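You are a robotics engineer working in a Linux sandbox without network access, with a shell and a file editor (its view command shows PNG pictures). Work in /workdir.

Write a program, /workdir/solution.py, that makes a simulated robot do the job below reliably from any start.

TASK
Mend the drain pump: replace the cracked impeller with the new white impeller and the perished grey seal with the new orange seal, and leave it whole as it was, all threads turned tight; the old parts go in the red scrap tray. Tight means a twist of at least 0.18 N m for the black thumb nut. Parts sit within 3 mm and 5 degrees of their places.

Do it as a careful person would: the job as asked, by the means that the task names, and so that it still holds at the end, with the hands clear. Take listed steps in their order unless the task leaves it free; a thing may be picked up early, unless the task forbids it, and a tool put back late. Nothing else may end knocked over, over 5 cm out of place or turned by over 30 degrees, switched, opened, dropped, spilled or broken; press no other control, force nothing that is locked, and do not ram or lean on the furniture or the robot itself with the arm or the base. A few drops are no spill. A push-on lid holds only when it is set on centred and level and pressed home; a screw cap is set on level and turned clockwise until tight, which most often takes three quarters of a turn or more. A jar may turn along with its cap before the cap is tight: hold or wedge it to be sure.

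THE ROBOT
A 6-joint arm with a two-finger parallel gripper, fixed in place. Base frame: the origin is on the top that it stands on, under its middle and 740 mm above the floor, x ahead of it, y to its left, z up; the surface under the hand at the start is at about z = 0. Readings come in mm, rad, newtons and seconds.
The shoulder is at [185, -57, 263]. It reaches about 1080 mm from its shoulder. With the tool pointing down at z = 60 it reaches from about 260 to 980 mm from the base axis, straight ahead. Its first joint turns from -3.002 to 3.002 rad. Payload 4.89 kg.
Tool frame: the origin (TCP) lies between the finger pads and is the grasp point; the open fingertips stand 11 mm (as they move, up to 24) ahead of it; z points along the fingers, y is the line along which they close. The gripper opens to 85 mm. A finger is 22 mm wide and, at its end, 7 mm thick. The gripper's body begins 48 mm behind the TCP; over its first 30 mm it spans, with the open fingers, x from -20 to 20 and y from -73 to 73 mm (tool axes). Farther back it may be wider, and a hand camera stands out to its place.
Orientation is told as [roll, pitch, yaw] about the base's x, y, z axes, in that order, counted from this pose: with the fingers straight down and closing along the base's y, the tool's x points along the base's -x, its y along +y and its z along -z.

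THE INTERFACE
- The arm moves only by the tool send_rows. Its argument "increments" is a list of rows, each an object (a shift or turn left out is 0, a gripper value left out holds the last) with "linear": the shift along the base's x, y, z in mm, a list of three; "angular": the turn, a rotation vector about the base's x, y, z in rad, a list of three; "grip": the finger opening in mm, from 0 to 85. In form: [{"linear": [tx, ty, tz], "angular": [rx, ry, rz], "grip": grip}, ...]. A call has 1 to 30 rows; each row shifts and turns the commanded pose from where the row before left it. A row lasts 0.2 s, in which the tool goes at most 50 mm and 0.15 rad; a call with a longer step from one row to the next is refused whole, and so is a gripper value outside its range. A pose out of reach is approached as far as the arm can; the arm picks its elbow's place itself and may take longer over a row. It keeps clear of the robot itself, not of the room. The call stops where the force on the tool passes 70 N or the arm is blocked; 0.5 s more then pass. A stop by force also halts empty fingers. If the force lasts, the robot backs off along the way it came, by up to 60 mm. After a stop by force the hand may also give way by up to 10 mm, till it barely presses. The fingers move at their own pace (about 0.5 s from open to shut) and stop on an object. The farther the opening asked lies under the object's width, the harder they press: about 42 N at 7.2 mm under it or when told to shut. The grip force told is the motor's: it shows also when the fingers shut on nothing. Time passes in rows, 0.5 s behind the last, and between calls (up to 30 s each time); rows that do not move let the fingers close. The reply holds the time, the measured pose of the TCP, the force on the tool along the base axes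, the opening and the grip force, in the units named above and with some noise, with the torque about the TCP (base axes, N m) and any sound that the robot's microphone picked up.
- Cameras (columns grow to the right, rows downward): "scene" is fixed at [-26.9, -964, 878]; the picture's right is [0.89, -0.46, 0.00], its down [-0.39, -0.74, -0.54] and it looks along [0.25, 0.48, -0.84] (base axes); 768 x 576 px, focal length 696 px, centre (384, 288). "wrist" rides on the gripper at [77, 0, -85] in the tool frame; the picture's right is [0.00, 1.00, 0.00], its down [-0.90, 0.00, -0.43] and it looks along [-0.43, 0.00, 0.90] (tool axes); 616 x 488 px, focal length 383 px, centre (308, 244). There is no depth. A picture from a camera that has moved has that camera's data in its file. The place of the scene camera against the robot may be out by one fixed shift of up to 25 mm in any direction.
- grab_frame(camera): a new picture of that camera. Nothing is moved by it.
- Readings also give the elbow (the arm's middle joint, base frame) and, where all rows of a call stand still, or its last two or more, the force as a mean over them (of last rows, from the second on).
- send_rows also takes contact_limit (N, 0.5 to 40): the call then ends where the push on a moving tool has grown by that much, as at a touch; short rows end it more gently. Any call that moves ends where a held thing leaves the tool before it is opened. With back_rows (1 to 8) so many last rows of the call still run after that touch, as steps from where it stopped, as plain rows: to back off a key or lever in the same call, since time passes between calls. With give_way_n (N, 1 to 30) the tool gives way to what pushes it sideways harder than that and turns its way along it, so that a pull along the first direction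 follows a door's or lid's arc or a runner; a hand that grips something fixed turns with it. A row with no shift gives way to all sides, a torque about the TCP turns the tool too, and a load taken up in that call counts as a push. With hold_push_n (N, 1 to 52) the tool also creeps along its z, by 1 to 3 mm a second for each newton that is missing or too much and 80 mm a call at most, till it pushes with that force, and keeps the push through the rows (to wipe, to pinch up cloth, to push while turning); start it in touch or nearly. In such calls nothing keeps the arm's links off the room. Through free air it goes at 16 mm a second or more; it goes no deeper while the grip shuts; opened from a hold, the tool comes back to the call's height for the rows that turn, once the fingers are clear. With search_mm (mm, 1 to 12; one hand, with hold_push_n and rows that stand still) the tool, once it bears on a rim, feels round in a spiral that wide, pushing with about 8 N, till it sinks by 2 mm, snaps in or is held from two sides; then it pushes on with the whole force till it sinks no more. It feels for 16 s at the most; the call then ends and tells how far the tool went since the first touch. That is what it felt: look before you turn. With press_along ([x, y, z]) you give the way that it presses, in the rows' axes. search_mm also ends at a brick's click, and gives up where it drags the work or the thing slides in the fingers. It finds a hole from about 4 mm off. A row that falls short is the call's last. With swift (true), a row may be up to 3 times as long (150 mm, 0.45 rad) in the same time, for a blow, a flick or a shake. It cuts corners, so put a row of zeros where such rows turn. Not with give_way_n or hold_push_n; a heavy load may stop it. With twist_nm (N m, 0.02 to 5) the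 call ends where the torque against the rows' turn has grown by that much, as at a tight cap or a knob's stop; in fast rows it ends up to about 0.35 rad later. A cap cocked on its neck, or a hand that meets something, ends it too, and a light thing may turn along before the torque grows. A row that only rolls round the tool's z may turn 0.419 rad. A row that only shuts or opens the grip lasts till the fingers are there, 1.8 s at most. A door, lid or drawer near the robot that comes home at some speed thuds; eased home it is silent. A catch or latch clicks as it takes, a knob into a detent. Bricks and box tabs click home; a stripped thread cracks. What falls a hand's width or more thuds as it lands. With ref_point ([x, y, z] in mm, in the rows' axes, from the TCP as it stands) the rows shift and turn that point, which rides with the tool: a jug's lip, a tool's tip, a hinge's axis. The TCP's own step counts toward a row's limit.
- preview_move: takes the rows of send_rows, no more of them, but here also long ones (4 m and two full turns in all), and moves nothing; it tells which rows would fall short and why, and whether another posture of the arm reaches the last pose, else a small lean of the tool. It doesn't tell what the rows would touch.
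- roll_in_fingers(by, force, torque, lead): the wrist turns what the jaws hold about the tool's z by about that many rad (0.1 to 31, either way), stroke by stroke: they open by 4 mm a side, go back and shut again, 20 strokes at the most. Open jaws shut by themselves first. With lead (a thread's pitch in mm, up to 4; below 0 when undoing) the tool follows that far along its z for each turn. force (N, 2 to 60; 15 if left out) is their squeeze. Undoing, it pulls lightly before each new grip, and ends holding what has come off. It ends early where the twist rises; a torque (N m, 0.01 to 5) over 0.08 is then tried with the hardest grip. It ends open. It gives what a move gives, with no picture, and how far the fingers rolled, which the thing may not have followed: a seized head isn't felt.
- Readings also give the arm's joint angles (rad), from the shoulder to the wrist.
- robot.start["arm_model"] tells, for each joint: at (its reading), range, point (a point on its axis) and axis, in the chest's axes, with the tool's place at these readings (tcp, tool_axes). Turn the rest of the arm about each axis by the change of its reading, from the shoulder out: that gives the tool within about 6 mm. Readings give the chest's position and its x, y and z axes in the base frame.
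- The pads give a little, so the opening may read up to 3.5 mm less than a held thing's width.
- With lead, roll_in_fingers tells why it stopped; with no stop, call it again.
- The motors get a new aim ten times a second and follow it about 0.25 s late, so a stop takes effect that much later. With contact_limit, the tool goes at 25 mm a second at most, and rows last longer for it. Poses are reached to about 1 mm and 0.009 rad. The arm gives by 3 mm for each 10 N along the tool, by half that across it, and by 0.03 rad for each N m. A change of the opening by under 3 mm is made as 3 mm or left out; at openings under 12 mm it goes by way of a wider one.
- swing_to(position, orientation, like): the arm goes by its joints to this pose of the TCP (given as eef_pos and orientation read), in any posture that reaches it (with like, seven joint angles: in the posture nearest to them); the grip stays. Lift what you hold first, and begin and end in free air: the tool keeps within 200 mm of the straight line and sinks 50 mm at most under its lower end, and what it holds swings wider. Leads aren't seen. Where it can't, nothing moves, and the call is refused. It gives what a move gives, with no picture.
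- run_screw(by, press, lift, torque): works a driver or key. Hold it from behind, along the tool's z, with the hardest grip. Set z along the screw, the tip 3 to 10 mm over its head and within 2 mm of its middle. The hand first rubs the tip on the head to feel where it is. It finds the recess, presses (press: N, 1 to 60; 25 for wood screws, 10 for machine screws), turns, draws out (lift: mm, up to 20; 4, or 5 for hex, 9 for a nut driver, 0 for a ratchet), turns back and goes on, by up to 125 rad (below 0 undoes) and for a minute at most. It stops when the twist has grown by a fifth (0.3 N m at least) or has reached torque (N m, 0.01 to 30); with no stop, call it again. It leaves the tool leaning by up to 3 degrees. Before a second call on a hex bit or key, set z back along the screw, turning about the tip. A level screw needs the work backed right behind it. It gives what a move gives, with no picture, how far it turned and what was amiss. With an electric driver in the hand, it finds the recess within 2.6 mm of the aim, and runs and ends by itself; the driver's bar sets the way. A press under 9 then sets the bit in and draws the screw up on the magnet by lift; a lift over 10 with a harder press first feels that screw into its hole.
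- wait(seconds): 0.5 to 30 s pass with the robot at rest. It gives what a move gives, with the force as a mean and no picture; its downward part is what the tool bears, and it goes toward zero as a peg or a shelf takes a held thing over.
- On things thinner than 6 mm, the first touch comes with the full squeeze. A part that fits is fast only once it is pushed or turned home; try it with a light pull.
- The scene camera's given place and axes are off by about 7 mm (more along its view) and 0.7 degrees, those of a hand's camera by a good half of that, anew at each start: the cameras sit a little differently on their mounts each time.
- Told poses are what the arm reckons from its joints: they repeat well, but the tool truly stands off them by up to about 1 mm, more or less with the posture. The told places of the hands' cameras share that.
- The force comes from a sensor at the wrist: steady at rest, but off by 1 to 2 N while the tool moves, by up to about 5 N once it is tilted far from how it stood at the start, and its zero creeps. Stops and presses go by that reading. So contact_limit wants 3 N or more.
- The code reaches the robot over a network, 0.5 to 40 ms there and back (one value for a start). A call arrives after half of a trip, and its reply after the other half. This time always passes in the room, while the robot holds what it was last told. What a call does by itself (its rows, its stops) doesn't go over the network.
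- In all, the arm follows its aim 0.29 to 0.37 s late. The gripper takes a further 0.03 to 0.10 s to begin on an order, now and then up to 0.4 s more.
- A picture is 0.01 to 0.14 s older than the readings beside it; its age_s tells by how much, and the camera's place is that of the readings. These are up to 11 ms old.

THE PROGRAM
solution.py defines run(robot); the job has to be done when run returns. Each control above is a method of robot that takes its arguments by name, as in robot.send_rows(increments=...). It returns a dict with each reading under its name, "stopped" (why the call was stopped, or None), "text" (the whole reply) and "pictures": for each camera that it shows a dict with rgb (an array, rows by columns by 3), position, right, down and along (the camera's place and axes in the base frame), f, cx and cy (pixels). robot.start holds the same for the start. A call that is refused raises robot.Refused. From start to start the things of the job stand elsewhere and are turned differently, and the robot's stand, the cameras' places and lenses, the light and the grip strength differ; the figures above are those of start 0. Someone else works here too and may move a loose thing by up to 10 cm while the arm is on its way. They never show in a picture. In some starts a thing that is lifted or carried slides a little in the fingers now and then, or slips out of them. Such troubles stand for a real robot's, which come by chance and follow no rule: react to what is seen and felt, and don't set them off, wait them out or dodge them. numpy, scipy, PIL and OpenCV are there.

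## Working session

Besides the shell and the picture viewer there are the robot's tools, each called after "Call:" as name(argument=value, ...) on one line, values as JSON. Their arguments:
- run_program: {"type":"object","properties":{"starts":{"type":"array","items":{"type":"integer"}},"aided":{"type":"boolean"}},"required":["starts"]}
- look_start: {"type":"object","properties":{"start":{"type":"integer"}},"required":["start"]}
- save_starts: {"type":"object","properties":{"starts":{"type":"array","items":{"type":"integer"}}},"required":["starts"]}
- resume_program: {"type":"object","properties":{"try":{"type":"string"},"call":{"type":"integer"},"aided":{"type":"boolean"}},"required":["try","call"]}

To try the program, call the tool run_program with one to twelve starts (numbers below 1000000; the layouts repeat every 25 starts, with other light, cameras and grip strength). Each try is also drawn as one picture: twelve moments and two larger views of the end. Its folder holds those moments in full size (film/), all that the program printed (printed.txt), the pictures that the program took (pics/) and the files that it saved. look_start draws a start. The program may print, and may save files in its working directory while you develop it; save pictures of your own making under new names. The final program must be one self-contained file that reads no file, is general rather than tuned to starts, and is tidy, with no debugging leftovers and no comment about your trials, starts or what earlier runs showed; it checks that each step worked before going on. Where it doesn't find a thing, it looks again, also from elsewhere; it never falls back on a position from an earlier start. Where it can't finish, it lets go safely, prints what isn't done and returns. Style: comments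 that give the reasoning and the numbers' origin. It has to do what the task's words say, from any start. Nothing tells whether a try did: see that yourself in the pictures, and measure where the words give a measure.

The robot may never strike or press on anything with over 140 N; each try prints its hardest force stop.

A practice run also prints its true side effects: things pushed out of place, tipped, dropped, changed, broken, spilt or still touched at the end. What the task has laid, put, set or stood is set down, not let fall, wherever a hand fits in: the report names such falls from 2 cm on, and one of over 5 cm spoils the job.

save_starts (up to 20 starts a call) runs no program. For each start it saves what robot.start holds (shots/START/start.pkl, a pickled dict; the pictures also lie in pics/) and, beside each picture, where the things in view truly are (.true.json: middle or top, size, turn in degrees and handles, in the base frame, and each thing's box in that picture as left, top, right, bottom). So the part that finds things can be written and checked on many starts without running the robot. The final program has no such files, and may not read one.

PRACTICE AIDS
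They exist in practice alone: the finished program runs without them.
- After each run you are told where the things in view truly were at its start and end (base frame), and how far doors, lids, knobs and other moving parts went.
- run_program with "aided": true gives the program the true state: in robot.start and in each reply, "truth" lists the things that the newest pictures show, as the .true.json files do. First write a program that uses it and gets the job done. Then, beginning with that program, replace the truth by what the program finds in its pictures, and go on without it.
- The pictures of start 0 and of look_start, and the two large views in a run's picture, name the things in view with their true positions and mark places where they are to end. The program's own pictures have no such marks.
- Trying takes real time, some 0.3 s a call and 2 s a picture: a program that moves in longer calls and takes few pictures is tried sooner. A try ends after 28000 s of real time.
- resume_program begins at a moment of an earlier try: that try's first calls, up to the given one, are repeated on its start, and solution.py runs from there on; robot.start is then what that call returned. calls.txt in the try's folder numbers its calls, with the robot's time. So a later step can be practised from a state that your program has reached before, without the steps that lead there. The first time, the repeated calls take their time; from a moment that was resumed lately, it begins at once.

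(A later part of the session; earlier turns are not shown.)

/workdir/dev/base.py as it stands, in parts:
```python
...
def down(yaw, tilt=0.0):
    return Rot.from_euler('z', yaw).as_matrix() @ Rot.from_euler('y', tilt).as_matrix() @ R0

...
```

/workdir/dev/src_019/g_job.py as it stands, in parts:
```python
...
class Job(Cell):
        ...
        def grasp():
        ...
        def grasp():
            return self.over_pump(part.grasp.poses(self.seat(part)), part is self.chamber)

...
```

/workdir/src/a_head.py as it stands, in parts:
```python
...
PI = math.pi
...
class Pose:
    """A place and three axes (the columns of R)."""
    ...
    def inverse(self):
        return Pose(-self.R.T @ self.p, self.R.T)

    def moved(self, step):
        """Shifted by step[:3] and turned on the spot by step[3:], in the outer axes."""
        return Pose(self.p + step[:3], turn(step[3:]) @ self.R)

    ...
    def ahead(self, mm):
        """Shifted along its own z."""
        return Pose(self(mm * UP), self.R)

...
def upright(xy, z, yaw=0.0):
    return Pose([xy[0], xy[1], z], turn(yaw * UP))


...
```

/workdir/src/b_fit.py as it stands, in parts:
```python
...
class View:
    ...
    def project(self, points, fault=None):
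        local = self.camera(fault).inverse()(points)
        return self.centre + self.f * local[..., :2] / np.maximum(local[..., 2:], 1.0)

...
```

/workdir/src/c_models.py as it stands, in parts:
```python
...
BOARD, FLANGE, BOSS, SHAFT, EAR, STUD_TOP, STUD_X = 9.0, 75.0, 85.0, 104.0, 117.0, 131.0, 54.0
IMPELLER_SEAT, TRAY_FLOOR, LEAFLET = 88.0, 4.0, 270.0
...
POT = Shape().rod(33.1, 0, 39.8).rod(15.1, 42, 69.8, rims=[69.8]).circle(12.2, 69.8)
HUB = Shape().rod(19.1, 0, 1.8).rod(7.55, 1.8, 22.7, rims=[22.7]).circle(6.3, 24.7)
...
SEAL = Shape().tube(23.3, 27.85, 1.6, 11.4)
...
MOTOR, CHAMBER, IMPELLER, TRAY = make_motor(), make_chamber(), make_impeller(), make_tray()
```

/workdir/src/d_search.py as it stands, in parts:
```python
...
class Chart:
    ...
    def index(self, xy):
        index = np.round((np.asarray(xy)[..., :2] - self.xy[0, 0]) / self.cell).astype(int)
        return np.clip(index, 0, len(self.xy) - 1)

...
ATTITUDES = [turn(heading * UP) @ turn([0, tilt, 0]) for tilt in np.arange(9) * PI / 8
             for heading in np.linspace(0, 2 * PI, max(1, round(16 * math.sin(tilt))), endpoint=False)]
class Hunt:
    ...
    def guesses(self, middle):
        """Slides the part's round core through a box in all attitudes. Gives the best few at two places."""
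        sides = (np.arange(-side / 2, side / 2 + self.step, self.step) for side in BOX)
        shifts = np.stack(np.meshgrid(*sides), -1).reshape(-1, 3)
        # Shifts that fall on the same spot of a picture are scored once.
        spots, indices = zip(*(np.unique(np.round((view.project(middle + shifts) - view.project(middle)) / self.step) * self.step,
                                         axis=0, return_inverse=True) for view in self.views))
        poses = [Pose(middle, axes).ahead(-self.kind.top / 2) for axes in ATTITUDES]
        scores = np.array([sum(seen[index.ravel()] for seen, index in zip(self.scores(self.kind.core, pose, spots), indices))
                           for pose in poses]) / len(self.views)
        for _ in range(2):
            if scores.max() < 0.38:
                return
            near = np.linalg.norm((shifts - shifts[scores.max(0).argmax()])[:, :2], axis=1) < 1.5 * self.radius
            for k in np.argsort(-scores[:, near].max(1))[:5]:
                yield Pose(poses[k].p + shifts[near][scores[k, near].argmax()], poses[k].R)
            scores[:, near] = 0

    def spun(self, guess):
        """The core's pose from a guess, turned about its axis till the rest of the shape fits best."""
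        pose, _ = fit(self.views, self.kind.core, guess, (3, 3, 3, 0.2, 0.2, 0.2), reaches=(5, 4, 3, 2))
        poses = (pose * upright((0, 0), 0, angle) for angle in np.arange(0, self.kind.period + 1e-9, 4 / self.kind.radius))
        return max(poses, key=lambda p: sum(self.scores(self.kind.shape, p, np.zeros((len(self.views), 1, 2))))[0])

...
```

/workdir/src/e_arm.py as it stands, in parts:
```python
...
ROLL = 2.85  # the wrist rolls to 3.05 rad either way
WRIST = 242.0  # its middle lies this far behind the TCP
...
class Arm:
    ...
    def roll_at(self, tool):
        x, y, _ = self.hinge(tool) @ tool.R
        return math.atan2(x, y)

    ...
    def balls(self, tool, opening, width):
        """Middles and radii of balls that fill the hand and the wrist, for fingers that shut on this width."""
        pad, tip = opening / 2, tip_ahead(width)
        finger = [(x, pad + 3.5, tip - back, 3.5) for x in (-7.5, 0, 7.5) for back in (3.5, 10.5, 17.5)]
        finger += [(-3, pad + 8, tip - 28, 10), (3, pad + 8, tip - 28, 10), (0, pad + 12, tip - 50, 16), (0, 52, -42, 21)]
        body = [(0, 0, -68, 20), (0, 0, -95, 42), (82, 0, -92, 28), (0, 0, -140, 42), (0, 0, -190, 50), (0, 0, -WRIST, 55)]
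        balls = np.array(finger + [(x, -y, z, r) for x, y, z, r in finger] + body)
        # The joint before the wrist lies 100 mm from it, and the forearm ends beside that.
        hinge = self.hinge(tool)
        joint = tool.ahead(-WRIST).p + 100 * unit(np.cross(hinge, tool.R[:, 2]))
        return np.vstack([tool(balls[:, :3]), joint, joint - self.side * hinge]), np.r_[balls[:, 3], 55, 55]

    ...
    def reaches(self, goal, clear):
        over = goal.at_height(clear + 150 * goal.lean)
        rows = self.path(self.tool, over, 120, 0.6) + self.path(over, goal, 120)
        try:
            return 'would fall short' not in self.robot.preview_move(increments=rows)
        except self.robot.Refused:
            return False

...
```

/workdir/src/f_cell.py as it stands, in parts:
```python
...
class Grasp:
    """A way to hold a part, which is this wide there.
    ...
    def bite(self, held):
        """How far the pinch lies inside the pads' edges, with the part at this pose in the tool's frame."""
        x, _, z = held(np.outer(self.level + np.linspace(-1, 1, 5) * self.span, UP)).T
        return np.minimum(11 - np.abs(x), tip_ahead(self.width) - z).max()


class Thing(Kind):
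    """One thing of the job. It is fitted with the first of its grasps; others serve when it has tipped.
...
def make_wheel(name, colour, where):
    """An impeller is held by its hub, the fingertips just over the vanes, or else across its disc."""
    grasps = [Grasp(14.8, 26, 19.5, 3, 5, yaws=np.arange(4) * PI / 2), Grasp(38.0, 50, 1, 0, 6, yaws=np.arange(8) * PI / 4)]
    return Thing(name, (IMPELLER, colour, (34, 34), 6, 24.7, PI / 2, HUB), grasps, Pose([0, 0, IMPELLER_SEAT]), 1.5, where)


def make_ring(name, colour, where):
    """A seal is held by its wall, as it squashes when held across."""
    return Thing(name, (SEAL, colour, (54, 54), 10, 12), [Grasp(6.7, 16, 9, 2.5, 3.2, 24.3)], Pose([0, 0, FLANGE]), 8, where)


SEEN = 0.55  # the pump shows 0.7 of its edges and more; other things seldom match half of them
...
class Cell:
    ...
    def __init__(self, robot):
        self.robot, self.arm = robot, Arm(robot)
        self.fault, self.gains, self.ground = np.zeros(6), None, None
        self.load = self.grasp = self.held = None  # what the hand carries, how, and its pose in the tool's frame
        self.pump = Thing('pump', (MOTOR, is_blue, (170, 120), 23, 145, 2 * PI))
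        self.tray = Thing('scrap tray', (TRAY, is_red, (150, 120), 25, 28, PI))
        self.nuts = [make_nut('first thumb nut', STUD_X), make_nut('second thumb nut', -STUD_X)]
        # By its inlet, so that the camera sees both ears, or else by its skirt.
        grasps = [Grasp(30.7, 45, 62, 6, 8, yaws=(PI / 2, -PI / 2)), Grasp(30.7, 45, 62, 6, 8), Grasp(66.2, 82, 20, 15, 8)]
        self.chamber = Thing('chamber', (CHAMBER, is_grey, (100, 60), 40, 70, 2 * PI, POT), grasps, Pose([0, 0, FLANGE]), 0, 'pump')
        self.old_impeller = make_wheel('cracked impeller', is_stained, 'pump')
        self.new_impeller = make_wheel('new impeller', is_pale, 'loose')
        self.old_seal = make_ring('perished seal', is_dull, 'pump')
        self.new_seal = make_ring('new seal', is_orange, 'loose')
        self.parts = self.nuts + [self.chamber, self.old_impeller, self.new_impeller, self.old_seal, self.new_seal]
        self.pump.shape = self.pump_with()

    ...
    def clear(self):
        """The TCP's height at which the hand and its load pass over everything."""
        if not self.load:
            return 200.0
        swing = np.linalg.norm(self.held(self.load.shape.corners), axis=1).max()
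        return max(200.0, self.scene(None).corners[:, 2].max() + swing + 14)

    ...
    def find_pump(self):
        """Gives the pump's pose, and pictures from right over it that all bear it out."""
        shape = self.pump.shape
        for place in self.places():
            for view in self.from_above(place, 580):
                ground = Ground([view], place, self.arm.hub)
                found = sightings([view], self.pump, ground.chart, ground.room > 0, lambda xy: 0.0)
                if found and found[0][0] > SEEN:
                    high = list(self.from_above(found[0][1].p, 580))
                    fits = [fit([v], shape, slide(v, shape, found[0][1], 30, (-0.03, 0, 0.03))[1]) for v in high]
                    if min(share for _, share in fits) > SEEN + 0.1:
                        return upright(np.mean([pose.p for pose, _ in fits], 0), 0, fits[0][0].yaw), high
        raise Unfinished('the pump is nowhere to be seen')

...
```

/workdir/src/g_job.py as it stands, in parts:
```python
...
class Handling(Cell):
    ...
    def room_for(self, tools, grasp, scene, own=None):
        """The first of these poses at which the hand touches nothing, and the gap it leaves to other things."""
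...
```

```bash
cd /workdir; cat src/g_job.py; cat dev/trace.py
```

```text
PITCHES = (-0.62, 1.05)  # near the ground; beyond the first the camera is too low, beyond the second the wrist
STANDOFF = 35.0  # from here the camera sees a part whole, and the fingertips are clear of it


class Handling(Cell):
    """Takes parts up and sets them down, wherever and however they lie."""

    def __init__(self, robot):
        super().__init__(robot)
        self.scrap = [self.old_impeller, self.old_seal]
        self.tried = []  # the poses chosen so far in this step

    def room_for(self, tools, grasp, scene, own=None):
        """The first of these poses at which the hand touches nothing, and the gap it leaves to other things."""
        for tool in tools:
            middles, radii = self.arm.balls(tool, grasp.opening, grasp.width)
            # A fingertip's corner stands 1.5 mm out of its ball.
            if np.min(middles[:, 2] - radii - self.ground.height(middles, radii - 2)) < 2.5:
                continue
            if own and np.min(own.gaps(middles) - radii) < 0.5:
                continue
            # The hand comes down from above, and then goes along its fingers.
            back = -STANDOFF * tool.R[:, 2]
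            way = middles + np.array([0 * back, back / 4, back / 2, back, back + 30 * UP, back + 60 * UP])[:, None]
            gap = np.min(scene.gaps(way.reshape(-1, 3)).reshape(len(way), -1) - radii)
            # The leaflet leans back by half its height; the chart has its foot up to two cells too near.
            beside = 0.9 * (self.ground.chart.at(self.ground.free, middles) + 8 + 0.5 * middles[:, 2])
            gap = min(gap, np.min(np.maximum(beside, middles[:, 2] - LEAFLET) - radii))
            if gap > 1:
                return tool, min(gap, 15)
        return None, 0

    def best(self, options, margin=np.zeros(6)):
        """Of (cost, pose, ...) options, the cheapest that is in reach even when shifted by the margin."""
        def cost(option):
            own, tool = option[:2]
            again = sum(np.linalg.norm(tool.p - old.p) < 30 and tool.angle_to(old) < 0.4 for old in self.tried)
            return own + 0.5 * abs(self.arm.roll_at(tool) - self.arm.roll) + 15 * again

        for option in sorted(options, key=cost):
            tool = option[1]
            if abs(self.arm.roll_at(tool)) < ROLL - 0.3 * tool.lean and self.arm.reaches(tool.moved(margin), self.clear()):
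                self.tried.append(tool)
                return option[1:]
        return None

    def grasp_options(self, part):
        """The ways to take a loose part. The hand should lean little, and be able to stand the part upright."""
        scene, own = self.scene(part), Shape().plus(part.shape, part.pose)
        for rank, grasp in enumerate(part.grasps):
            for yaw, pitch in itertools.product(grasp.yaws, np.arange(-20, 22) * 0.15):
                aim = part.pose * grasp.tool(yaw, pitch)
                if aim.lean > PITCHES[1]:
                    continue
                # Where the fingers have no room, they may grip higher up or off their middle.
                tools = (aim.raised(up) * Pose([off, 0, 0]) for off in (0, -6, 6) for up in np.arange(0, 11, 1.5))
                tool, gap = self.room_for((t for t in tools if grasp.bite(t.inverse() * part.pose) > 1.5), grasp, scene, own)
                if tool:
                    cost = 40 * tool.lean + np.linalg.norm(tool.p - aim.p) + 10 * rank - gap
                    if part not in self.scrap:
                        cost += 80 * abs(pitch - np.clip(pitch, *PITCHES))
                        cost += 30 * (not self.fits_on(part, grasp, tool.inverse() * part.pose))
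                    yield cost, tool, grasp

    def fits_on(self, part, grasp, held):
        """Whether a part held so can go on the pump. The chamber goes on one way round only."""
        tool = self.seat(part) * held.inverse()
        return grasp is part.grasps[0] and tool.lean < 0.25 and (part is not self.chamber or abs(self.arm.roll_at(tool)) < ROLL)

    def pick_up(self, part):
        choice = self.best(self.grasp_options(part))
        if not choice:
            raise Lost(part, "the hand can't get at the")
        tool, grasp = choice
        on_part = part.pose.inverse() * tool
        self.line_up(part, lambda: (part.pose * on_part).ahead(-STANDOFF), grasp.opening)
        self.close_on(part, grasp, part.pose * on_part, part.pose)

    def close_on(self, part, grasp, tool, pose):
        """From just short of a part: in, shut, check by the width that it is held, and lift it."""
        arm = self.arm
        if arm.lower(tool, up=-tool.R[:, 2]):
            raise Mishap(f'the fingers met something beside the {part.name}')
        # Not all the way at once: fingers that miss would drag along whatever stands beside the part.
        for opening in (max(0, grasp.width - 6), 0):
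            arm.grip(opening, 1)
            if abs(arm.opening - grasp.width) > 2.5:
                arm.grip(grasp.opening)
                raise Lost(part, 'the fingers missed the')
        self.lift(part, grasp, pose)

    def lift(self, part, grasp, pose):
        """Draws the part in the fingers straight up, till it is clear of all that guided it."""
        arm, before = self.arm, (part.where, part.pose)
        self.grasp, self.held = grasp, arm.tool.inverse() * pose
        self.held.p[1] -= self.held(grasp.level * UP)[1] + grasp.aside  # the pads centre it
        self.record(part, 'hand')
        self.look()
        if arm.feel(arm.tool.p[2] + 25, 40, 2.5):
            self.let_go(*before)
            raise Lost(part, 'something holds back the')

    def let_go(self, where, pose=None):
        arm = self.arm
        arm.ease()
        self.record(self.load, where, pose)
        arm.grip(self.grasp.opening - 2)
        arm.creep(arm.tool.ahead(-STANDOFF), 10, 10)

    def laying_options(self, place):
        """The ways to bring the load down on a place, as nearly upright as the hand can turn it."""
        part, scene, square = self.load, self.scene(None), self.held.inverse()
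        corners = part.shape.corners
        pitch = math.atan2(self.held.R[0, 2], -self.held.R[2, 2])
        for yaw, share in itertools.product(AROUND, (1, 0.8, 0.5, 0)):
            tip = share * np.clip(pitch, *PITCHES) - pitch
            axes = turn(yaw * UP) @ turn(tip * square.R[:, 1])
            x, y, _ = place - axes @ (part.top / 2 * UP)
            aim = Pose([x, y, place[2] + corners[:, 2].min() - (corners @ axes[2]).min()], axes) * square
            tool, gap = self.room_for((aim.raised(up) for up in np.arange(0, 11, 2)), self.grasp, scene)
            if tool:
                yield 40 * tool.lean + (45 if part in self.scrap else 80) * abs(tip) + tool.p[2] - aim.p[2] - gap, tool

    def set_down(self, pose, where):
        """Lowers the load till it rests, at about this pose; opens, and looks how it has come to lie."""
        arm, part, goal = self.arm, self.load, pose * self.held.inverse()
        # A part that hangs askew swings level before it is felt.
        if not (arm.lower(goal.raised(2.5), 3) or arm.feel(goal.p[2] - 28)) or arm.tool.p[2] > goal.p[2] + 10:
            raise Mishap(f"the {part.name} didn't come to rest where it should")
        self.let_go(where, pose)
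        if pose.tilt > 0.05 or not self.follow(part, self.look()):
            self.locate(part)

    def free_places(self):
        """Places that are bare and level and leave room round the load, the nearest to the pump first."""
        chart, need = self.ground.chart, 75 if self.load is self.chamber else 30
        gap = np.minimum(self.ground.bare - need, self.ground.room - 90)
        for shape, pose in self.bodies(None):
            gap = np.minimum(gap, -chart.depth(chart.hull(pose(shape.corners))) - need - 40)
        reach = chart.away(self.arm.hub)
        cost = chart.away(self.pump.pose.p) + 10 * np.maximum(0, -gap) + 1e4 * ((reach < 340) | (reach > 800))
        for tool in self.tried:
            cost += 300 * (chart.away(tool.p) < 50)
        return [np.r_[xy, self.ground.height(xy)] for xy in chart.peaks(-cost, -1e4, 40, 30)]

    def park(self):
        """Sets the load down on a free place, to be fetched later."""
        for place in self.free_places():
            # It should stay in reach if it ends up a little nearer to the robot.
            choice = self.best(sorted(self.laying_options(place), key=lambda o: o[0])[:8],
                               np.r_[25 * unit(self.arm.hub - place[:2]), -15, 0, 0, 0])
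            if choice:
                pose = choice[0] * self.held
                self.arm.travel(choice[0].raised(25), self.clear())
                self.look()
                return self.set_down(pose, 'loose')
        raise Mishap(f'there is no place in reach for the {self.load.name}')

    def lay_in_tray(self, along):
        """Lays the load in the tray, this far along it."""
        choice = self.best(self.laying_options(self.tray.pose([along, 0, TRAY_FLOOR])))
        if not choice:
            raise Mishap('the scrap tray is out of reach')
        in_tray = self.tray.pose.inverse() * choice[0] * self.held
        self.line_up(self.tray, lambda: (self.tray.pose * in_tray * self.held.inverse()).ahead(-120))
        self.arm.creep((self.tray.pose * in_tray * self.held.inverse()).ahead(-50), 5, 10)
        self.set_down(self.tray.pose * in_tray, 'tray')

    def fetch(self, part):
        """Gets a part into the hand so that it can go on. One that has tipped is stood up first, in stages."""
        for _ in range(6):
            if part.where == 'loose':
                self.pick_up(part)
            if self.fits_on(part, self.grasp, self.held):
                return
            self.park()
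        raise Mishap(f"the {part.name} doesn't stay upright")


STROKE = 2 * ROLL  # what the wrist turns in one go


class Job(Handling):
    """The repair, step by step."""

    def over_pump(self, poses, across=False):
        """Of these poses the one whose fingers stay clear of the studs, with the least wrist roll."""
        def cost(tool):
            off_line = abs(math.sin(tool.yaw - self.pump.pose.yaw - across * PI / 2))
            return 10 * off_line + abs(self.arm.roll_at(tool)) + 100 * (abs(self.arm.roll_at(tool)) > 3)
        return min(poses, key=cost)

    def over_shaft(self, z):
        return self.over_pump(hand(self.pump.pose.p, z, self.pump.pose.yaw + half) for half in (0, PI))

    def grasp_at(self, part, pose):
        grasp = part.grasps[0]
        return self.over_pump((pose * grasp.tool(yaw) for yaw in grasp.yaws), part is self.chamber)

    # The nuts

    def at_nut(self, nut, roll, risen):
        return self.arm.rolled(self.seat(nut).p, EAR + risen + nut.grasps[0].tool(0).p[2], roll)

    def reach_nut(self, nut, roll):
        """Brings the open fingers round a nut on its stud. Gives how high over the ear it stands."""
        view = self.line_up(self.pump, lambda: self.at_nut(nut, roll, STANDOFF), nut.grasps[0].opening)
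        risen = np.clip(self.on_seat(nut, view).p[2] - EAR, 0, THREAD)
        if self.arm.lower(self.at_nut(nut, roll, risen)):
            raise Mishap(f'the fingers met something beside the {nut.name}')
        return risen

    def regrip(self, nut, roll, risen, hard=False):
        """Opens, rolls the wrist back and takes the nut anew."""
        arm, grasp = self.arm, nut.grasps[0]
        if arm.opening < grasp.width + 5:
            arm.grip(grasp.opening - 3)
        if abs(arm.roll - roll) > 0.1:
            arm.spin(arm.roll - roll)
        arm.settle(self.at_nut(nut, roll, risen))
        arm.grip(0 if hard else grasp.width - 2.3)
        if abs(arm.opening - grasp.width) > 1.8:
            raise Lost(nut, 'the fingers missed the')

    def threaded(self):
        """A light pull on the nut in the fingers: tells whether its thread holds it."""
        holds = self.arm.feel(self.arm.tool.p[2] + 5, 4, 1.0)
        if holds:
            self.arm.ease()
        return holds

    def unscrew(self, nut):
        arm, risen = self.arm, self.reach_nut(nut, ROLL)
        for stroke in range(14):
            self.regrip(nut, ROLL, risen, hard=stroke == 0)
            arm.spin(STROKE, LEAD)
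            risen = min(THREAD, risen + LEAD * STROKE / (2 * PI))
            held = arm.tool.inverse() * self.seat(nut).raised(risen)
            if risen == THREAD and not self.threaded():
                arm.grip(0)
                return self.lift(nut, nut.grasps[0], arm.tool * held)
        raise Mishap(f"the {nut.name} doesn't come off its stud")

    def run_down(self, nut):
        """Starts a nut on its thread and runs it down to just short of the chamber's ear."""
        arm, risen, caught = self.arm, self.reach_nut(nut, -ROLL), False
        for _ in range(12):
            self.regrip(nut, -ROLL, risen)
            if not caught:
                arm.send([{'linear': [0, 0, -1]}])  # 3 N, for the thread to take
            free = arm.spin(-STROKE, LEAD, twist_nm=0.15)
            caught = caught or self.threaded()
            if not caught:
                arm.feel(arm.tool.p[2] - 8)
                continue
            risen -= LEAD * STROKE / (2 * PI)
            if risen < 1 or not free:
                return arm.grip(nut.grasps[0].opening)
        raise Mishap(f"the {nut.name}'s thread doesn't take")

    def wrench(self, nut, twist, step):
        """Turns a nut on, by so many rad in each row, till it resists with this twist."""
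        arm = self.arm
        self.reach_nut(nut, -ROLL)
        for _ in range(8):
            zero = arm.twist
            self.regrip(nut, -ROLL, -1, hard=True)
            arm.send([STILL] * 10)  # most of the twist that comes with the grip dies away in 2 s
            arm.spin(-30 * step, LEAD, step, twist_nm=twist + max(0, arm.twist - zero))
            resists = 'torque' in arm.stopped
            arm.grip(nut.grasps[0].opening)
            if resists:
                return
        raise Mishap(f'the {nut.name} turns on and on')

    def tighten(self):
        """Turn about, as one nut alone would lever the chamber up.

        0.3 N m is well over the 0.18 asked for, and well under the 0.55 at which the pads slip.
        """
        for twist, step in ((0.15, 0.15), (0.25, 0.04), (0.3, 0.04)):
            for nut in self.nuts:
                self.wrench(nut, twist, step)

    # Taking the pump apart

    def lift_off(self, part):
        """Takes the chamber or the impeller from its seat."""
        grasp = part.grasps[0]
        view = self.line_up(self.pump, lambda: self.grasp_at(part, self.seat(part)).raised(40), grasp.opening)
        pose = self.on_seat(part, view).at_height(part.seat.p[2])
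        self.close_on(part, grasp, self.grasp_at(part, pose), pose)

    def pull_seal(self, seal):
        """Seated, the seal leaves no wall to take: it is first drawn up by its outside."""
        arm, grasp = self.arm, seal.grasps[0]
        for squeeze in (50, 48, 45, None):
            pose = self.on_seat(seal, self.line_up(self.pump, lambda: self.over_shaft(145), 68))
            if pose.p[2] > FLANGE + 5.5:
                break
            if squeeze is None or arm.lower(self.over_shaft(FLANGE + 1.5 + tip_ahead(56))):
                raise Mishap(f"the {seal.name} doesn't come up")
            arm.grip(squeeze, 1)
            top = arm.tool.p[2] + FLANGE + seal.proud - 0.5 - pose.p[2]
            for _ in range(12):
                if arm.tool.p[2] > top - 0.5:
                    break
                arm.send([{'linear': [0, 0, min(2.5, top - arm.tool.p[2] + 0.3)]}, STILL, STILL])
            arm.ease()
            arm.grip(68)
        tool = self.grasp_at(seal, upright(pose.p, pose.p[2], self.pump.pose.yaw))
        arm.go(tool.at_height(arm.tool.p[2]), grasp.opening)
        self.close_on(seal, grasp, tool, pose)

    def take_off(self, part):
        if part in self.nuts:
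            self.unscrew(part)
        elif part is self.old_seal:
            self.pull_seal(part)
        else:
            self.lift_off(part)

    # Putting it together

    def insert(self, part, meets):
        """Lowers the load onto its seat and lets go. It could first catch with its origin at this height."""
        arm, rests = self.arm, part.seat.p[2] + part.proud
        turns = np.arange(0, 2 * PI - 0.1, part.period or PI / 12)

        def goal(z):
            seats = (self.seat(part).at_height(z).moved([0, 0, 0, 0, 0, angle]) for angle in turns)
            return self.over_pump(seat * self.held.inverse() for seat in seats)

        def sunk():
            return (arm.tool * self.held).p[2] < rests + 3

        for attempt in range(4):
            self.line_up(self.pump, lambda: goal(meets + 14))
            if not arm.lower(goal(meets + 2), 3):
                arm.feel(goal(rests - 4).p[2], step=1.2)
            if not sunk() and attempt > 0:
                arm.send([STILL] * 5, hold_push_n=8, search_mm=3)
            if sunk():
                if part is self.chamber:
                    arm.press(10)
                return self.let_go('pump')
            arm.go(goal(meets + 14))
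        self.park()  # it may sit otherwise than it seems to, so it is taken anew
        raise Mishap(f"the {part.name} doesn't go onto its place")

    def press_home(self, part, opening):
        """Pushes a part home with the fingertips, and checks by their height that it went."""
        arm, home = self.arm, part.seat.p[2] + part.top + tip_ahead(opening)
        self.on_seat(part, self.line_up(self.pump, lambda: self.over_shaft(home + STANDOFF), opening))
        if not arm.lower(self.over_shaft(home + 10), 4):
            arm.feel(home - 3, 6)
        arm.press(47)  # push fits take 45 N at the most
        proud = arm.tool.p[2] - home
        arm.go(self.over_shaft(home + 40))
        if abs(proud) > 2:
            raise Lost(part, "pressing doesn't seat the")

    # The plan

    def put_aside(self, part):
        if part.where == 'pump':
            self.take_off(part)
        elif part.where == 'loose':
            self.pick_up(part)  # it fell, and may lie in the way
        self.park()

    def discard(self, part):
        if part.where == 'pump':
            self.take_off(part)
        elif part.where == 'loose':
            self.pick_up(part)
        if part.where == 'hand':
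            self.lay_in_tray(28 if part is self.old_seal else -38)
        if part.where != 'tray':
            raise Mishap(f"the {part.name} didn't stay in the tray")

    def put_on(self, part):
        if part.where != 'pump':
            self.fetch(part)
            self.insert(part, {self.new_seal: BOSS, self.new_impeller: SHAFT, self.chamber: 115}.get(part, STUD_TOP))
        if part in self.nuts:
            self.run_down(part)
        elif part is not self.chamber:
            self.press_home(part, 42 if part is self.new_seal else 0)

    def inspect(self):
        """A last close look: the chamber and both nuts must be down on their seats."""
        view = self.line_up(self.pump, lambda: self.grasp_at(self.chamber, self.seat(self.chamber)).raised(50), 0)
        for part in [self.chamber] + self.nuts:
            if abs(self.on_seat(part, view).p[2] - part.seat.p[2]) > 3:
                raise Unfinished(f'the {part.name} stands proud of its seat')

    def steps(self):
        yield 'find the pump and the new parts', self.calibrate, ()
        for part in self.nuts + [self.chamber]:
            yield f'take off the {part.name}', self.put_aside, (part,)
        for part in self.scrap:
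            yield f'lay the {part.name} in the tray', self.discard, (part,)
        for part in [self.new_seal, self.new_impeller, self.chamber] + self.nuts:
            yield f'fit the {part.name}', self.put_on, (part,)
        yield 'tighten the nuts', self.tighten, ()
        yield 'check the pump', self.inspect, ()

    def withdraw(self):
        """Frees the hand from whatever it touches, and lifts it clear."""
        if not self.load:
            self.arm.grip(min(85, self.arm.opening + 6))
        self.arm.rise(self.clear())

    def recover(self, trouble):
        self.withdraw()
        if isinstance(trouble, Lost):
            (self.locate if trouble.thing in self.parts else self.search)(trouble.thing)
        elif self.ground:
            self.survey()

    def persist(self, step, args):
        """Does a step. After a mishap it looks how things stand, and goes on from there."""
        self.tried, trouble = [], None
        for _ in range(8):
            try:
                if trouble:
                    self.recover(trouble)
                return step(*args)
            except Dropped:
                trouble = Lost(self.load, 'the fingers lost the')
                self.record(self.load, 'loose', self.arm.tool * self.held)
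            except Mishap as mishap:
                trouble = mishap
            print(f'Mishap: {trouble}.')
        raise Unfinished(trouble)

    def leave(self):
        """Sets down what the hand still holds, on a free place or else right where it is, and clears off."""
        with contextlib.suppress(Mishap, Unfinished):
            if self.load:
                self.park()
        with contextlib.suppress(Mishap):
            if self.load:
                self.arm.feel(0, 5, 5)
                self.let_go('loose')
        self.load, self.arm.carrying = None, False
        with contextlib.suppress(Mishap):
            self.withdraw()
            self.arm.rise(300)


def run(robot):
    job = Job(robot)
    steps = list(job.steps())
    try:
        while steps:
            job.persist(*steps[0][1:])
            del steps[0]
        print('The pump is mended.')
    except Unfinished as trouble:
        print(f'Stopped: {trouble}. Not done: ' + '; '.join(step[0] for step in steps) + '.')
    job.leave()


# ---- development tracing (not part of the final program) ----
import functools, pickle, time, traceback, os
cv2.setNumThreads(1)
_T0 = time.time(); _LOG = open('log.txt', 'a', buffering=1); _D = [0]; _N = [0]; _TRUTH = {}; _CLK = [0.0]; _JOB = [None]
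def _f(x):
    if isinstance(x, Pose): return '<%.1f %.1f %.1f y%.3f l%.3f>' % (*x.p, x.yaw, min(x.lean, x.tilt) if x.lean < 1.1 or x.tilt < 1.1 else x.tilt) + ("v" if x.lean < 1.1 else "")
    if isinstance(x, Thing): return x.name
    if isinstance(x, (float, np.floating)): return '%.2f' % x
    if isinstance(x, np.ndarray): return str(np.round(x, 2).tolist()) if x.size < 8 else 'arr'
    if isinstance(x, (tuple, list)): return '(' + ', '.join(_f(q) for q in x[:6]) + ')'
    if isinstance(x, (str, int, bool, np.bool_)) or x is None: return str(x)
    return type(x).__name__
def _log(*a): _LOG.write('%4d %6.1f w%4.0f ' % (_N[0], _CLK[0], time.time() - _T0) + ' ' * _D[0] + ' '.join(a) + '\n')
def _wrap(owner, name, enter=True):
    fn = owner[name] if isinstance(owner, dict) else getattr(owner, name)
    @functools.wraps(fn)
    def w(*a, **k):
        args = ' '.join(_f(q) for q in a if not isinstance(q, (Cell, Arm)) and not callable(q) or isinstance(q, Pose))
        if enter: _log('>', name, args)
        _D[0] += enter
        try: r = fn(*a, **k)
        except Exception as e:
            _D[0] -= enter; _log('!', name, repr(e)); raise
        _D[0] -= enter
        if not enter: _log('=', name, args, '->', _f(r))
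        elif r is not None: _log('<', name, _f(r))
        return r
    owner.__setitem__(name, w) if isinstance(owner, dict) else setattr(owner, name, w)
class _Spy:
    def __init__(self, robot): self._r = robot; self.start = robot.start; self.Refused = robot.Refused
    def __getattr__(self, name):
        def call(**k):
            r = getattr(self._r, name)(**k); _N[0] += 1; _CLK[0] = r.get('clock', _CLK[0])
            if name == 'grab_frame':
                j = _JOB[0]
                pickle.dump(dict(n=_N[0], camera=k['camera'], tool=(j.arm.tool.p, j.arm.tool.R), opening=j.arm.opening, fault=j.fault, gains=j.gains, truth=r.get('truth'), load=j.load and j.load.name, held=j.held and (j.held.p, j.held.R)), open('views.pkl', 'ab'))
                _log('. picture', k['camera'])
            elif name == 'preview_move': _log('. preview', str(r.get('would fall short', 'ok'))[:150])
            else:
                extra = {q: v for q, v in r.items() if q not in ('stopped', 'text', 'clock', 'eef_pos', 'orientation', 'contact_force', 'mean force', 'torque', 'grip_width', 'grip_force', 'joint angles', 'elbow', 'chest position', 'chest axes', 'truth', 'pictures', "joints allow a turn about the tool's z of") and not q.startswith('stopped')}
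                _log('.', '%dr' % len(k.get('increments', ())), str(r['eef_pos']), str(r['orientation']), 'F' + str(r.get('mean force', r['contact_force'])), 'Tz%.2f g%.1f/%.0f j%.2f' % (r['torque'][2], r['grip_width'], r['grip_force'], r['joint angles'][6]), (r['stopped'] or '')[8:60], str({q: v for q, v in k.items() if q != 'increments'} or ''), str(extra or '')[:300])
            seen = {}
            for t in r.get('truth') or []:
                seen.setdefault(t['name'], []).append((t.get('centre', t.get('top')), t.get('yaw'), t.get('tilt')))
            for q, v in seen.items():
                new = [x for x in v if x not in _TRUTH.get(q, [])]
                if new: _log('    TRUTH', q, str(new))
                _TRUTH[q] = v if len(v) > 1 or 'nut' not in q else (v + [x for x in _TRUTH.get(q, []) if x not in v])[:2]
            return r
        return call
for _c in (Job, Handling):
    for _n, _v in list(vars(_c).items()):
        if callable(_v) and _n not in ('over_pump', 'over_shaft', 'grasp_at', 'at_nut', '__init__', 'steps', 'persist', 'take_off', 'room_for', 'grasp_options', 'laying_options', 'fits_on'): _wrap(_c, _n)
for _n in ('find_pump', 'calibrate', 'spot', 'search', 'follow', 'line_up', 'check_load', 'record', 'survey', 'locate', 'found', 'on_seat'): _wrap(Cell, _n)
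for _n in ('lower', 'feel', 'press', 'ease'): _wrap(Arm, _n)
_fit = fit
_wrap(globals(), 'fit', False); _wrap(globals(), 'sightings', False)
_through = Hunt.through
def _hunt(self, middles):
    global fit
    keep, fit = fit, _fit; t = time.process_time()
    try: r = _through(self, middles)
    finally: fit = keep
    _log('= hunt', _f(self.pose), _f(self.merit), 'cpu %.0f' % (time.process_time() - t)); return r
Hunt.through = _hunt
_init = Cell.__init__
def _new(self, robot): _JOB[0] = self; _init(self, robot)
Cell.__init__ = _new
_run = run
def run(robot):
    try: _run(_Spy(robot))
    except Exception:
        _LOG.write(traceback.format_exc()); print(traceback.format_exc()[-600:])
    print('t %.0f wall %.0f cpu %.0f calls %d' % (_CLK[0], time.time() - _T0, time.process_time(), _N[0]))
```

```bash
cd /workdir; cp -r src dev/src_024
python3 - <<'EOF'
import re
p='src/a_head.py'
s=open(p).read()
doc='''"""Mends the drain pump: a new impeller and a new seal go in, the old ones into the scrap tray.

The thumb nuts and the chamber are taken off and set aside, the worn parts are laid in the tray, the
new ones are pressed home, and the chamber is put back the same way round and screwed down.

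Things are found by drawing the edges of simple models onto the wrist camera's pictures; the camera
itself is first calibrated on the pump. A thing is looked at again just before it is touched, and
each step is checked by a picture, the fingers' width, a height or a force. After a mishap the
program finds out how things stand now, and goes on from there.

Units are mm, rad, N and N m; places are in the robot's base frame.
"""
'''
if not s.startswith('"""'):
    open(p,'w').write(doc+s)
EOF
awk 'length>120{print FILENAME": "FNR": "length}' src/*.py
```

```text
src/d_search.py: 247: 130
src/d_search.py: 250: 125
src/d_search.py: 263: 123
src/e_arm.py: 79: 122
src/e_arm.py: 80: 123
src/f_cell.py: 59: 124
src/f_cell.py: 60: 123
src/f_cell.py: 65: 125
src/f_cell.py: 83: 123
src/f_cell.py: 84: 132
src/g_job.py: 44: 123
src/g_job.py: 59: 125
src/g_job.py: 70: 128
```

```bash
cd /workdir
python3 - <<'EOF'
def sub(p, a, b):
    s=open(p).read()
    assert s.count(a)==1, (p,a,s.count(a))
    open(p,'w').write(s.replace(a,b))
d='src/d_search.py'
sub(d,'''        spots, indices = zip(*(np.unique(np.round((view.project(middle + shifts) - view.project(middle)) / self.step) * self.step,
                                         axis=0, return_inverse=True) for view in self.views))
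        poses = [Pose(middle, axes).ahead(-self.kind.top / 2) for axes in ATTITUDES]
        scores = np.array([sum(seen[index.ravel()] for seen, index in zip(self.scores(self.kind.core, pose, spots), indices))
                           for pose in poses]) / len(self.views)
''','''        slid = (np.round((view.project(middle + shifts) - view.project(middle)) / self.step) for view in self.views)
        spots, indices = zip(*(np.unique(steps * self.step, axis=0, return_inverse=True) for steps in slid))

        def score(pose):
            return sum(seen[index.ravel()] for seen, index in zip(self.scores(self.kind.core, pose, spots), indices))

        poses = [Pose(middle, axes).ahead(-self.kind.top / 2) for axes in ATTITUDES]
        scores = np.array([score(pose) for pose in poses]) / len(self.views)
''')
sub(d,'''        poses = (pose * upright((0, 0), 0, angle) for angle in np.arange(0, self.kind.period + 1e-9, 4 / self.kind.radius))
''','''        angles = np.arange(0, self.kind.period + 1e-9, 4 / self.kind.radius)
        poses = (pose * upright((0, 0), 0, angle) for angle in angles)
''')
e='src/e_arm.py'
sub(e,'''        finger += [(-3, pad + 8, tip - 28, 10), (3, pad + 8, tip - 28, 10), (0, pad + 12, tip - 50, 16), (0, 52, -42, 21)]
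        body = [(0, 0, -68, 20), (0, 0, -95, 42), (82, 0, -92, 28), (0, 0, -140, 42), (0, 0, -190, 50), (0, 0, -WRIST, 55)]
        balls = np.array(finger + [(x, -y, z, r) for x, y, z, r in finger] + body)
''','''        finger += [(x, pad + 8, tip - 28, 10) for x in (-3, 3)] + [(0, pad + 12, tip - 50, 16), (0, 52, -42, 21)]
        body = [(0, 0, -back, r) for back, r in ((68, 20), (95, 42), (140, 42), (190, 50), (WRIST, 55))]
        camera = [(82, 0, -92, 28)]
        balls = np.array(finger + [(x, -y, z, r) for x, y, z, r in finger] + body + camera)
''')
f='src/f_cell.py'
sub(f,'''    grasps = [Grasp(14.8, 26, 19.5, 3, 5, yaws=np.arange(4) * PI / 2), Grasp(38.0, 50, 1, 0, 6, yaws=np.arange(8) * PI / 4)]
    return Thing(name, (IMPELLER, colour, (34, 34), 6, 24.7, PI / 2, HUB), grasps, Pose([0, 0, IMPELLER_SEAT]), 1.5, where)
''','''    yaws = np.arange(8) * PI / 4
    grasps = [Grasp(14.8, 26, 19.5, 3, 5, yaws=yaws[::2]), Grasp(38.0, 50, 1, 0, 6, yaws=yaws)]
    kind = (IMPELLER, colour, (34, 34), 6, 24.7, PI / 2, HUB)
    return Thing(name, kind, grasps, Pose([0, 0, IMPELLER_SEAT]), 1.5, where)
''')
sub(f,'''    return Thing(name, (SEAL, colour, (54, 54), 10, 12), [Grasp(6.7, 16, 9, 2.5, 3.2, 24.3)], Pose([0, 0, FLANGE]), 8, where)
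''','''    grasps = [Grasp(6.7, 16, 9, 2.5, 3.2, aside=24.3)]
    return Thing(name, (SEAL, colour, (54, 54), 10, 12), grasps, Pose([0, 0, FLANGE]), 8, where)


def make_cover(name):
    """The chamber is held by its inlet, best so that the camera sees both ears, or else by its skirt."""
    grasps = [Grasp(30.7, 45, 62, 6, 8, yaws=(PI / 2, -PI / 2)), Grasp(30.7, 45, 62, 6, 8), Grasp(66.2, 82, 20, 15, 8)]
    return Thing(name, (CHAMBER, is_grey, (100, 60), 40, 70, 2 * PI, POT), grasps, Pose([0, 0, FLANGE]), 0, 'pump')
''')
sub(f,'''        # By its inlet, so that the camera sees both ears, or else by its skirt.
        grasps = [Grasp(30.7, 45, 62, 6, 8, yaws=(PI / 2, -PI / 2)), Grasp(30.7, 45, 62, 6, 8), Grasp(66.2, 82, 20, 15, 8)]
        self.chamber = Thing('chamber', (CHAMBER, is_grey, (100, 60), 40, 70, 2 * PI, POT), grasps, Pose([0, 0, FLANGE]), 0, 'pump')
''','''        self.chamber = make_cover('chamber')
''')
sub(f,'> SEEN + 0.1:','> SEEN + 0.05:')
g='src/g_job.py'
sub(g,'''            if abs(self.arm.roll_at(tool)) < ROLL - 0.3 * tool.lean and self.arm.reaches(tool.moved(margin), self.clear()):
''','''            off_stops = abs(self.arm.roll_at(tool)) < ROLL - 0.3 * tool.lean
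            if off_stops and self.arm.reaches(tool.moved(margin), self.clear()):
''')
sub(g,'''                tool, gap = self.room_for((t for t in tools if grasp.bite(t.inverse() * part.pose) > 1.5), grasp, scene, own)
''','''                biting = (tool for tool in tools if grasp.bite(tool.inverse() * part.pose) > 1.5)
                tool, gap = self.room_for(biting, grasp, scene, own)
''')
sub(g,'''        return grasp is part.grasps[0] and tool.lean < 0.25 and (part is not self.chamber or abs(self.arm.roll_at(tool)) < ROLL)
''','''        right_way = part is not self.chamber or abs(self.arm.roll_at(tool)) < ROLL
        return grasp is part.grasps[0] and tool.lean < 0.25 and right_way
''')
EOF
awk 'length>120{print FILENAME": "FNR": "length}' src/*.py; dev/build.sh
```

```text
1862 solution.py
```

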